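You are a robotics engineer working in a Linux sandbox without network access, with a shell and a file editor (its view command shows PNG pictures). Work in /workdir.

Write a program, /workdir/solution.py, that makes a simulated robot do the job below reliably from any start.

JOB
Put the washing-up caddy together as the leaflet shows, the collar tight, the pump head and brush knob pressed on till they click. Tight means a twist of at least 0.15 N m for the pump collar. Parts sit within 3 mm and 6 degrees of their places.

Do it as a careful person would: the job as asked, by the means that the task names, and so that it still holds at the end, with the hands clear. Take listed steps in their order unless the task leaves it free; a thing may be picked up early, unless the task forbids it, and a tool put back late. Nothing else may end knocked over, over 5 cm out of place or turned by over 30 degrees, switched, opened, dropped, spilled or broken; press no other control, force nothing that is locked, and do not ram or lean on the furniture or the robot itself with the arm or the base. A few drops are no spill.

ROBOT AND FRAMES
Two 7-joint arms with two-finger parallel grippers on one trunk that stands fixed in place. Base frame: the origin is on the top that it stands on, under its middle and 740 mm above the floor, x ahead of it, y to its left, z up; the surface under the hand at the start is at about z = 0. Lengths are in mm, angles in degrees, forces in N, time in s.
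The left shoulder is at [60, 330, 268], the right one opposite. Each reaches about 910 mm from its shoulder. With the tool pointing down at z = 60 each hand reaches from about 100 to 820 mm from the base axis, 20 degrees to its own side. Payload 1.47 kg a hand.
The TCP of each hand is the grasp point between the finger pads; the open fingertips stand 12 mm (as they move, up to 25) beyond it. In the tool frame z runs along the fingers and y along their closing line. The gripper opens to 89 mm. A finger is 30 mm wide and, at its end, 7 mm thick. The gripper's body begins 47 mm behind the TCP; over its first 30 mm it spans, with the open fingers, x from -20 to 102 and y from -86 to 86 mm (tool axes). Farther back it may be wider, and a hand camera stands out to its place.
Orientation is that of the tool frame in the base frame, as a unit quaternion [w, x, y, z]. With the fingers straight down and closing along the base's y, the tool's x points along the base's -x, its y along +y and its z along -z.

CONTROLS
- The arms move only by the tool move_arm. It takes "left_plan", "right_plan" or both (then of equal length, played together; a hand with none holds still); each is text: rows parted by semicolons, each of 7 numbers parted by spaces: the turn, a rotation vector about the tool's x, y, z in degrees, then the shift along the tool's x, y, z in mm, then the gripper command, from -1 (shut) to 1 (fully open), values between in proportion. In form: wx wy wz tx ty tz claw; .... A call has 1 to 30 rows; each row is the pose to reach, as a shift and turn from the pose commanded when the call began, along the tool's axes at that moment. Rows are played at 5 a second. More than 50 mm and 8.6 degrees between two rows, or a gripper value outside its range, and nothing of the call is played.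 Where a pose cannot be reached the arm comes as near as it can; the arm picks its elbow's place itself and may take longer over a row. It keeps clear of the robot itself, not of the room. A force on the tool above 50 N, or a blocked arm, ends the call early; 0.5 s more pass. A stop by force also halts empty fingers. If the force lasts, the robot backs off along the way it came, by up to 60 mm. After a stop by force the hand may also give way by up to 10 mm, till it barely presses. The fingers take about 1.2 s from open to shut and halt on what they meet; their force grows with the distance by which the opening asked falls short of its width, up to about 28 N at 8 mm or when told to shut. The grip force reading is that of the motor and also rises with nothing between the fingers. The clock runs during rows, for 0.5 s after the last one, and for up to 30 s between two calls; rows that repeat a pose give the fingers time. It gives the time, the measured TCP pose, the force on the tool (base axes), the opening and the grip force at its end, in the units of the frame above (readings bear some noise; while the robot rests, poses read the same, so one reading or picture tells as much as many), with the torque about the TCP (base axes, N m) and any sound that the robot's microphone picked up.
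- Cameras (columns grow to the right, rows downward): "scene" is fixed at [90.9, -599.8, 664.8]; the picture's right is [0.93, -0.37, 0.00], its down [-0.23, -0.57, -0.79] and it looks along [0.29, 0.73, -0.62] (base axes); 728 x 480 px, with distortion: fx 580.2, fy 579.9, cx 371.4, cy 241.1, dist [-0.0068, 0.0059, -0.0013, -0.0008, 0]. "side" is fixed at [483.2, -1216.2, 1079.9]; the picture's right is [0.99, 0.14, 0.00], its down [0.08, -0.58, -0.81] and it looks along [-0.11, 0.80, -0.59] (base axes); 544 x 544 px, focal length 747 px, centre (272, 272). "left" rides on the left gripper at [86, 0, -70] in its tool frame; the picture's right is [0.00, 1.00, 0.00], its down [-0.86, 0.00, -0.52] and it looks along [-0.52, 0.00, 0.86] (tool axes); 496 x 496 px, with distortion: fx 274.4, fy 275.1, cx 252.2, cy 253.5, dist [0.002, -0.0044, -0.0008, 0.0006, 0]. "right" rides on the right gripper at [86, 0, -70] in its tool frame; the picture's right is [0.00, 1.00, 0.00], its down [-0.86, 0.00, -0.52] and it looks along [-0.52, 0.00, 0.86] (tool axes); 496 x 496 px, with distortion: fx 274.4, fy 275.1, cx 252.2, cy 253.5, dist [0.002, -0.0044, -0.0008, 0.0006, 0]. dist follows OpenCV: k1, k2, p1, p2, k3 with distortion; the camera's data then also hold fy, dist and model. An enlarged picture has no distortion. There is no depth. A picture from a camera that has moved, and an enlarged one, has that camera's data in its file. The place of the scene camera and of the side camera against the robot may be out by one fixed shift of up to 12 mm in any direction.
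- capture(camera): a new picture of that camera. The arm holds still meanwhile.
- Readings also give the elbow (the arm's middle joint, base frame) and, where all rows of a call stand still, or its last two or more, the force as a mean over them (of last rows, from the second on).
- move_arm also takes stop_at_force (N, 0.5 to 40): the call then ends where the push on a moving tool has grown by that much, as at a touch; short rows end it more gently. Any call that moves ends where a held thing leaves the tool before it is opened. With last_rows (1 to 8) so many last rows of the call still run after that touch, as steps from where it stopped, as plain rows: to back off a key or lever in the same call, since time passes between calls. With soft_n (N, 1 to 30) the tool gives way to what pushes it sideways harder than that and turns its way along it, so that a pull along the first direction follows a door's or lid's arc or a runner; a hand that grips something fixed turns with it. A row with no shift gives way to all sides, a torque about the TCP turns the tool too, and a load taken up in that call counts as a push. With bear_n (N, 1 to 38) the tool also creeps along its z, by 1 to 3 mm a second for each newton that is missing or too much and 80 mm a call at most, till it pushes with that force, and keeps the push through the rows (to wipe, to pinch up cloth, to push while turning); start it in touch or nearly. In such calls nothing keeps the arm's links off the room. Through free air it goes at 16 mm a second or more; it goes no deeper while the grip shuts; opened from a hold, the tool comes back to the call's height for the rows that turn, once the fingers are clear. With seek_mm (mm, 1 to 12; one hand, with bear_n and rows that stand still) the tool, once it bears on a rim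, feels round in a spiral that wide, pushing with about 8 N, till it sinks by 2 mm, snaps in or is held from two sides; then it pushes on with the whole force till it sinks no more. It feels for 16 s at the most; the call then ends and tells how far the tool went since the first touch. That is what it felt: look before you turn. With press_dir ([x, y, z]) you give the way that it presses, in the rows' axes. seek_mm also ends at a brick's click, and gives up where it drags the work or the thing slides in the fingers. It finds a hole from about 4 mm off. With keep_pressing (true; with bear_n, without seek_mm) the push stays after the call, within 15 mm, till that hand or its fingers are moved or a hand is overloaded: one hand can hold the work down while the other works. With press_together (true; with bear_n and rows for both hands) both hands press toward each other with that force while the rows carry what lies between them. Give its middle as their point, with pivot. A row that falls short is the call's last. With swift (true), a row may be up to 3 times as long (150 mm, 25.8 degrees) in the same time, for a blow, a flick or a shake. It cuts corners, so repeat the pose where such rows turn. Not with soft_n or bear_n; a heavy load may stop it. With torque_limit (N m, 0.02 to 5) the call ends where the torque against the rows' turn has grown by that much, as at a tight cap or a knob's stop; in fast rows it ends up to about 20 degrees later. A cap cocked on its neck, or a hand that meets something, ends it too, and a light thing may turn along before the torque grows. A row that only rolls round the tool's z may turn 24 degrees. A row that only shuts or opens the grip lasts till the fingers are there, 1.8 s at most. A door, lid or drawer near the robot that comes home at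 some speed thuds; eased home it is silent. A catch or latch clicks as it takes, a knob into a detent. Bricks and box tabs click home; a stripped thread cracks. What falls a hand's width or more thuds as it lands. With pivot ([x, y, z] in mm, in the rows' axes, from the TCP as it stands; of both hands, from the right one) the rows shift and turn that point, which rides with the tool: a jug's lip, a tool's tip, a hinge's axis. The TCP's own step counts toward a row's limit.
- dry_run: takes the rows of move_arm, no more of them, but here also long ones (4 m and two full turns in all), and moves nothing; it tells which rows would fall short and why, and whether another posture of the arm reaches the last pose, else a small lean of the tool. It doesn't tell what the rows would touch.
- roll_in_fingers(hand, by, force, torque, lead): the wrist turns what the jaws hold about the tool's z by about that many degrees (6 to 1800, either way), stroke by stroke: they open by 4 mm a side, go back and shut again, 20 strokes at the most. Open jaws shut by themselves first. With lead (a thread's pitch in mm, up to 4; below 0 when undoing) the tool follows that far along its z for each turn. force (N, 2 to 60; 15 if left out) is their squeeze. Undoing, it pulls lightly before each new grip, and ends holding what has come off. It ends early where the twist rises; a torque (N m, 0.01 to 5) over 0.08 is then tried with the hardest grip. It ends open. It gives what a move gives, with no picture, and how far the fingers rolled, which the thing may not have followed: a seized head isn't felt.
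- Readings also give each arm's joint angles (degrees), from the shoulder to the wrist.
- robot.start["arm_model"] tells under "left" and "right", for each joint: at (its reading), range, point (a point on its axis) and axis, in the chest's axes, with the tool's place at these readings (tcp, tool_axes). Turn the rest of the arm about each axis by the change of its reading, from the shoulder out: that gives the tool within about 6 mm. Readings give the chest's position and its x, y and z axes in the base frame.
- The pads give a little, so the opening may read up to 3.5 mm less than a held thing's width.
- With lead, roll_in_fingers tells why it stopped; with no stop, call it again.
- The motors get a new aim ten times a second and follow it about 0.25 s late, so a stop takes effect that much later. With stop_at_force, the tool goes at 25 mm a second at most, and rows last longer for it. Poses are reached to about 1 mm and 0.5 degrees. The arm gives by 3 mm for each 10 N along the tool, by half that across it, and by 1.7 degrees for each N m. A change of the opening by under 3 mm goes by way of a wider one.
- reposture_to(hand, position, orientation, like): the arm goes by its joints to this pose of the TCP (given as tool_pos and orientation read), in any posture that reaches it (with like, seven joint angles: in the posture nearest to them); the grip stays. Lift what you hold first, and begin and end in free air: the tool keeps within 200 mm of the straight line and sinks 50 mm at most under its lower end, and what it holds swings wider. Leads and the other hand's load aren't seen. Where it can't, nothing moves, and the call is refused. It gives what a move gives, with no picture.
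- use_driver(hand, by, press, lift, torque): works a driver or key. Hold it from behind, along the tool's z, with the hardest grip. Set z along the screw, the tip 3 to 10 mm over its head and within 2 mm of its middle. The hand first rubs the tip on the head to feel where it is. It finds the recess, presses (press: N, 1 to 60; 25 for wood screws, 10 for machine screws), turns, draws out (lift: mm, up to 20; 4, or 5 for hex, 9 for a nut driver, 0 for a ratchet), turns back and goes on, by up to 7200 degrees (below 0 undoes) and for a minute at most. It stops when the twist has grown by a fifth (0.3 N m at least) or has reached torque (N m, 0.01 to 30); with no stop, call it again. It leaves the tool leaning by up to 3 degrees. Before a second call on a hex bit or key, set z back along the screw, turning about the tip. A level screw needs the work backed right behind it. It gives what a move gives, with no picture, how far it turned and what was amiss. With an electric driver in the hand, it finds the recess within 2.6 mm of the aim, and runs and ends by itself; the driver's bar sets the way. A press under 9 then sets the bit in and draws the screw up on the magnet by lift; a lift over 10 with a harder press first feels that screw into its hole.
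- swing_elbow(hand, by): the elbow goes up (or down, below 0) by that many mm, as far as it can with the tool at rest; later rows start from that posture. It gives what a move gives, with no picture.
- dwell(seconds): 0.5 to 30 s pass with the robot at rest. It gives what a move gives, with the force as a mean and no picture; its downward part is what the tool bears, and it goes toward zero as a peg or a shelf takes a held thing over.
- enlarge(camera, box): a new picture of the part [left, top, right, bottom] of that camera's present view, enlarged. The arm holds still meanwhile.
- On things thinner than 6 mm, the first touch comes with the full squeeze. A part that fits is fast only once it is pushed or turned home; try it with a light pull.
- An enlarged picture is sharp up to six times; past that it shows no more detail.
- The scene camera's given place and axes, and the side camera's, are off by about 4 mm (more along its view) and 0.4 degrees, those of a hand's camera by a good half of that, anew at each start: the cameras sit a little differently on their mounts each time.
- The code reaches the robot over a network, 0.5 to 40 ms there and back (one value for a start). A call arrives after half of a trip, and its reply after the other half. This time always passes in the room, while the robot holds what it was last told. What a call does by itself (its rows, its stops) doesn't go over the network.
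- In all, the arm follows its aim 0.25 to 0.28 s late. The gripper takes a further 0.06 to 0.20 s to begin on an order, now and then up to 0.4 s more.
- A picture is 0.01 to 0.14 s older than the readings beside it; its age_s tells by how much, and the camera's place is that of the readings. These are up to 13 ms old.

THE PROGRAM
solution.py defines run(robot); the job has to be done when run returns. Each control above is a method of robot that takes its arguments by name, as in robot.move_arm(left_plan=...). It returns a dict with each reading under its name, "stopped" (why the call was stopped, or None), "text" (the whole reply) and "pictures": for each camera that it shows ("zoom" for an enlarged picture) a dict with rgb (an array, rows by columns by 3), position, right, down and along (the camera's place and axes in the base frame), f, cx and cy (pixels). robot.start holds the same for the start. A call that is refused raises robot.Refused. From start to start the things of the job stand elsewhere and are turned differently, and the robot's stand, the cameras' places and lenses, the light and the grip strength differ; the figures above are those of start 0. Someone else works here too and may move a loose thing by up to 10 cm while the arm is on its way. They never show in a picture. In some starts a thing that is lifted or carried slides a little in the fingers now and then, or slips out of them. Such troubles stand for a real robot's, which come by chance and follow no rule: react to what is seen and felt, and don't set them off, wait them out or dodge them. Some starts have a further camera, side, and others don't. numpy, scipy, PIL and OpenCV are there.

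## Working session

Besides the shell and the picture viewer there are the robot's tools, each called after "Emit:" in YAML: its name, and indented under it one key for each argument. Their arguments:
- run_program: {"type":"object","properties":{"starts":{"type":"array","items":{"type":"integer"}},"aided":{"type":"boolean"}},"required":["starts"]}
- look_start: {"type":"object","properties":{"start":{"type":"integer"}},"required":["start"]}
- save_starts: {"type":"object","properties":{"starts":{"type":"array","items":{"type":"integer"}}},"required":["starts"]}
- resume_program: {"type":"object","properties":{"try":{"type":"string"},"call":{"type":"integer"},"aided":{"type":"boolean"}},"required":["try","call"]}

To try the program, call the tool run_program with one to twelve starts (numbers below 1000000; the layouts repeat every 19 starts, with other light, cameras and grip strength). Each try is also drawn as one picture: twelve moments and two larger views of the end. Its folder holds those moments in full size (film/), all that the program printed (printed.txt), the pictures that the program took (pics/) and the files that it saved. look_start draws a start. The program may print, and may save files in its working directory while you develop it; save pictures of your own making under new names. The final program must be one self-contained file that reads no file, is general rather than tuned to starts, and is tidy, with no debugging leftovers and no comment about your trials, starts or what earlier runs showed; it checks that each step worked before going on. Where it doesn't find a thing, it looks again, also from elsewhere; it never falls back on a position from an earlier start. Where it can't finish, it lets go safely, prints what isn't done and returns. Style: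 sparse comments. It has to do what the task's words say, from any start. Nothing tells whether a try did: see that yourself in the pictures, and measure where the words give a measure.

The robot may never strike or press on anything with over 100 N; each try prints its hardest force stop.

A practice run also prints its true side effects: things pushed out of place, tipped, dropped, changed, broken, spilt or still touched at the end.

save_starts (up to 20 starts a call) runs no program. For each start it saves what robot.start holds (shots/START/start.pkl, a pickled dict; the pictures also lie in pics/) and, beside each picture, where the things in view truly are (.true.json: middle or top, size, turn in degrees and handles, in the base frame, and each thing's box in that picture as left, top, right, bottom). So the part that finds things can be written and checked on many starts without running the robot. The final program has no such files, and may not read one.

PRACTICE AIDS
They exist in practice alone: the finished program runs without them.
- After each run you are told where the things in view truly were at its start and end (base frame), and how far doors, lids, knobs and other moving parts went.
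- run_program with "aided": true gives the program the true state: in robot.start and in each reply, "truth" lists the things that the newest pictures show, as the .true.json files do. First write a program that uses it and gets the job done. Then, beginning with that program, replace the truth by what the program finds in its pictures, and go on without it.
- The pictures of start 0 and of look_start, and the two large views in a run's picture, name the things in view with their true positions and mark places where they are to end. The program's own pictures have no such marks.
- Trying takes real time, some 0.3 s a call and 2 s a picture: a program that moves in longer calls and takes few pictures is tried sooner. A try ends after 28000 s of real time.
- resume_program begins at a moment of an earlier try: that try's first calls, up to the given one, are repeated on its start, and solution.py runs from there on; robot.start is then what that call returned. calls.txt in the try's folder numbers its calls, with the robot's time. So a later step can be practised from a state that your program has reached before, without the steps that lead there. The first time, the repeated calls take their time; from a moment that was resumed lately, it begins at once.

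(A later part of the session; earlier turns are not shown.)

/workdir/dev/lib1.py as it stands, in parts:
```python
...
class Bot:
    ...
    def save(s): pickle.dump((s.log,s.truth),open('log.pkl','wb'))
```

```bash
cd /workdir; cat dev/ends.py; tail -3 dev/ends.txt
```

```text
import numpy as np
P=[('bottle',-80,-9.3,59,0,90),('pump',-80,-9.3,77.25,0,0),('grate',0,-9.3,37.25,0,180),('brush',80,-9.3,43,0,0),('rail',30,37.7,75.4,90,180),('collar',-80,-9.3,103.5,0,0),('head',-70.65,-9.3,136.7,0,360),('knob',80,-9.3,72.5,0,0)]
for l in open('/workdir/dev/ends.txt'):
    if l[0]=='#': continue
    g=[np.array(x.split(),float) for x in l.split('|')];n,bx,by,a=g[0];c,s=np.cos(np.radians(a)),np.sin(np.radians(a));o=[]
    for (name,x,y,z,yaw,per),v in zip(P,g[1:]):
        d=np.linalg.norm(v[:3]-[bx+c*x-s*y,by+s*x+c*y,z]);r=abs((v[3]-a-yaw+per/2)%per-per/2) if per else 0
        o.append((d,r,name))
    print(int(n),'worst %.1f mm (%s), %.0f deg (%s)'%(max(o)[0],max(o)[2],*max(o,key=lambda t:t[1])[1:]))
140 354 26 -106 | 368 106 59 -16 | 369 106 77 -97 | 346 28 37 -106 | 324 -49 43 -40 | 383 -13 76 164 | 368 106 103 179 | 366 97 136 -107 | 324 -49 73 38
143 232 126 177 | 312 130 59 177 | 312 129 77 -130 | 232 136 37 177 | 153 140 43 -75 | 200 90 76 87 | 312 130 103 114 | 303 130 137 177 | 153 140 73 -69
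147 337 73 -87 | 324 152 59 -177 | 324 152 77 -166 | 328 72 37 -87 | 331 -8 43 -134 | 378 45 76 3 | 324 152 103 61 | 324 142 137 -86 | 331 -8 73 -89
```

```bash
cd /workdir; cat >> dev/ends.txt <<'E'
149 347 91 14 | 271 62 59 -76 | 270 62 77 -91 | 349 82 37 -166 | 427 101 43 -94 | 366 135 76 104 | 271 62 103 -102 | 280 64 136 14 | 427 101 73 14
150 240 -28 4 | 161 -42 59 -176 | 161 -41 77 -109 | 241 -36 37 -176 | 321 -31 43 -72 | 268 12 76 -86 | 161 -42 103 124 | 170 -41 136 3 | 321 -31 73 154
151 212 24 169 | 292 18 59 -101 | 293 18 77 -137 | 215 33 37 -11 | 136 47 43 107 | 176 -6 76 80 | 292 18 103 -147 | 283 20 137 169 | 136 47 73 -86
152 212 70 131 | 271 16 59 41 | 271 16 77 -86 | 219 77 37 -49 | 167 136 43 -67 | 163 68 76 41 | 271 16 103 99 | 265 23 137 130 | 167 136 73 160
153 217 -26 -170 | 294 -3 59 100 | 294 -2 77 -94 | 215 -17 37 -169 | 135 -32 43 -88 | 193 -67 76 -80 | 294 -3 103 44 | 285 -4 137 -168 | 135 -32 73 -91
154 330 -13 -87 | 317 67 59 -87 | 317 67 77 -88 | 321 -13 37 -88 | 325 -93 43 29 | 369 -41 76 -178 | 317 67 103 -170 | 318 57 136 -88 | 325 -93 73 -87
155 258 7 -9 | 178 11 59 -9 | 178 11 77 -94 | 257 -3 37 171 | 336 -15 43 -84 | 294 40 76 -99 | 178 11 103 147 | 187 9 136 -9 | 336 -15 73 142
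156 255 19 -2 | 174 13 59 -92 | 174 13 77 -95 | 255 9 37 178 | 334 7 43 -75 | 287 55 76 -92 | 174 13 103 26 | 184 13 136 -2 | 334 7 73 146
157 301 -26 120 | 349 -91 59 30 | 349 -91 77 -94 | 309 -22 37 -60 | 268 47 43 -125 | 255 -18 76 -150 | 349 -91 103 -132 | 344 -83 136 119 | 268 47 73 -89
158 361 84 94 | 375 5 59 -86 | 375 4 77 -109 | 370 85 37 -86 | 365 164 43 -64 | 321 112 76 4 | 375 5 103 -80 | 375 14 137 94 | 365 164 73 -43
E
python dev/ends.py | tail -10; cmp solution.py dev/final_d.py && cmp solution.py runs/058_start158/solution.py && echo "solution.py is the tested file"; grep -nE "open\(|pickle|truth|note\(" solution.py; python - <<'E'
from PIL import Image
import glob
ims=[Image.open(sorted(glob.glob(d+'/film/*.png'))[-1]).convert('RGB') for d in sorted(glob.glob('runs/05[78]_start*'))]
w,h=ims[0].size;s=480/w;W,H=480,int(h*s)
m=Image.new('RGB',(4*W,3*H))
for i,im in enumerate(ims): m.paste(im.resize((W,H)),(i%4*W,i//4*H))
m.save('v/ends_d.png')
E
```

```text
149 worst 1.8 mm (pump), 0 deg (bottle)
150 worst 1.9 mm (pump), 1 deg (head)
151 worst 1.7 mm (knob), 1 deg (rail)
152 worst 1.1 mm (rail), 1 deg (head)
153 worst 2.1 mm (knob), 2 deg (head)
154 worst 1.2 mm (head), 1 deg (grate)
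155 worst 1.0 mm (grate), 0 deg (bottle)
156 worst 1.1 mm (rail), 0 deg (bottle)
157 worst 2.0 mm (rail), 1 deg (head)
158 worst 1.2 mm (pump), 0 deg (bottle)
solution.py is the tested file
```

View /workdir/v/ends_d.png

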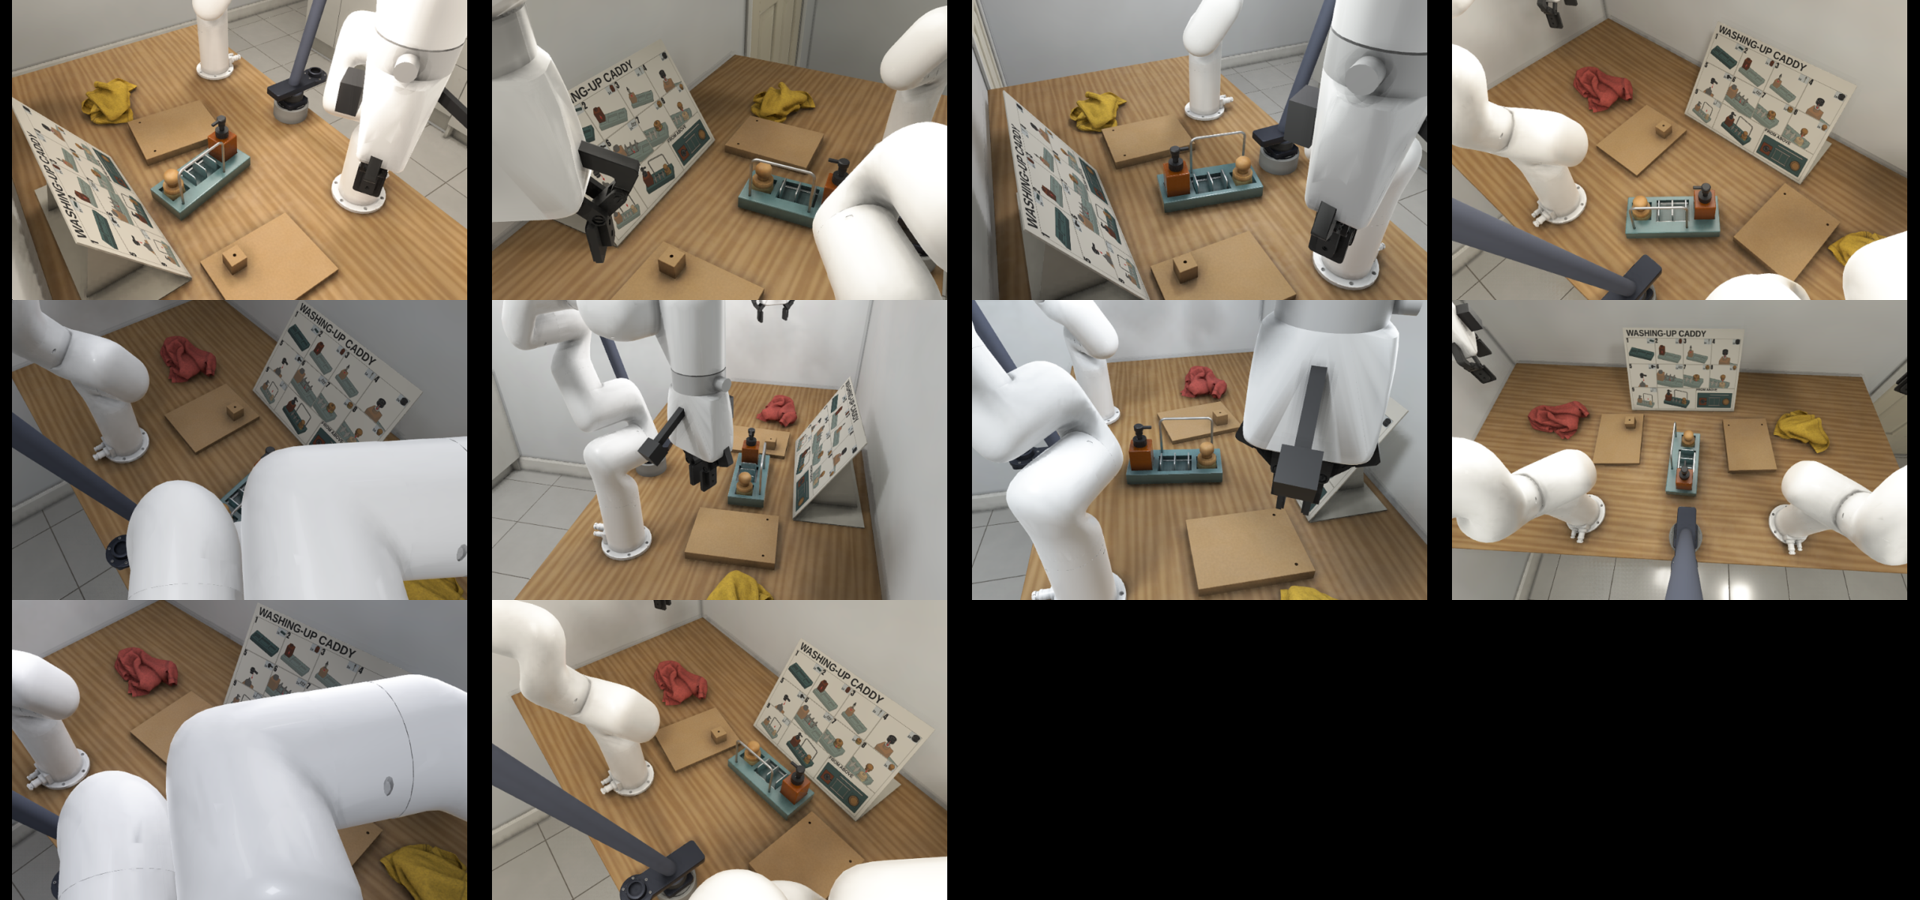

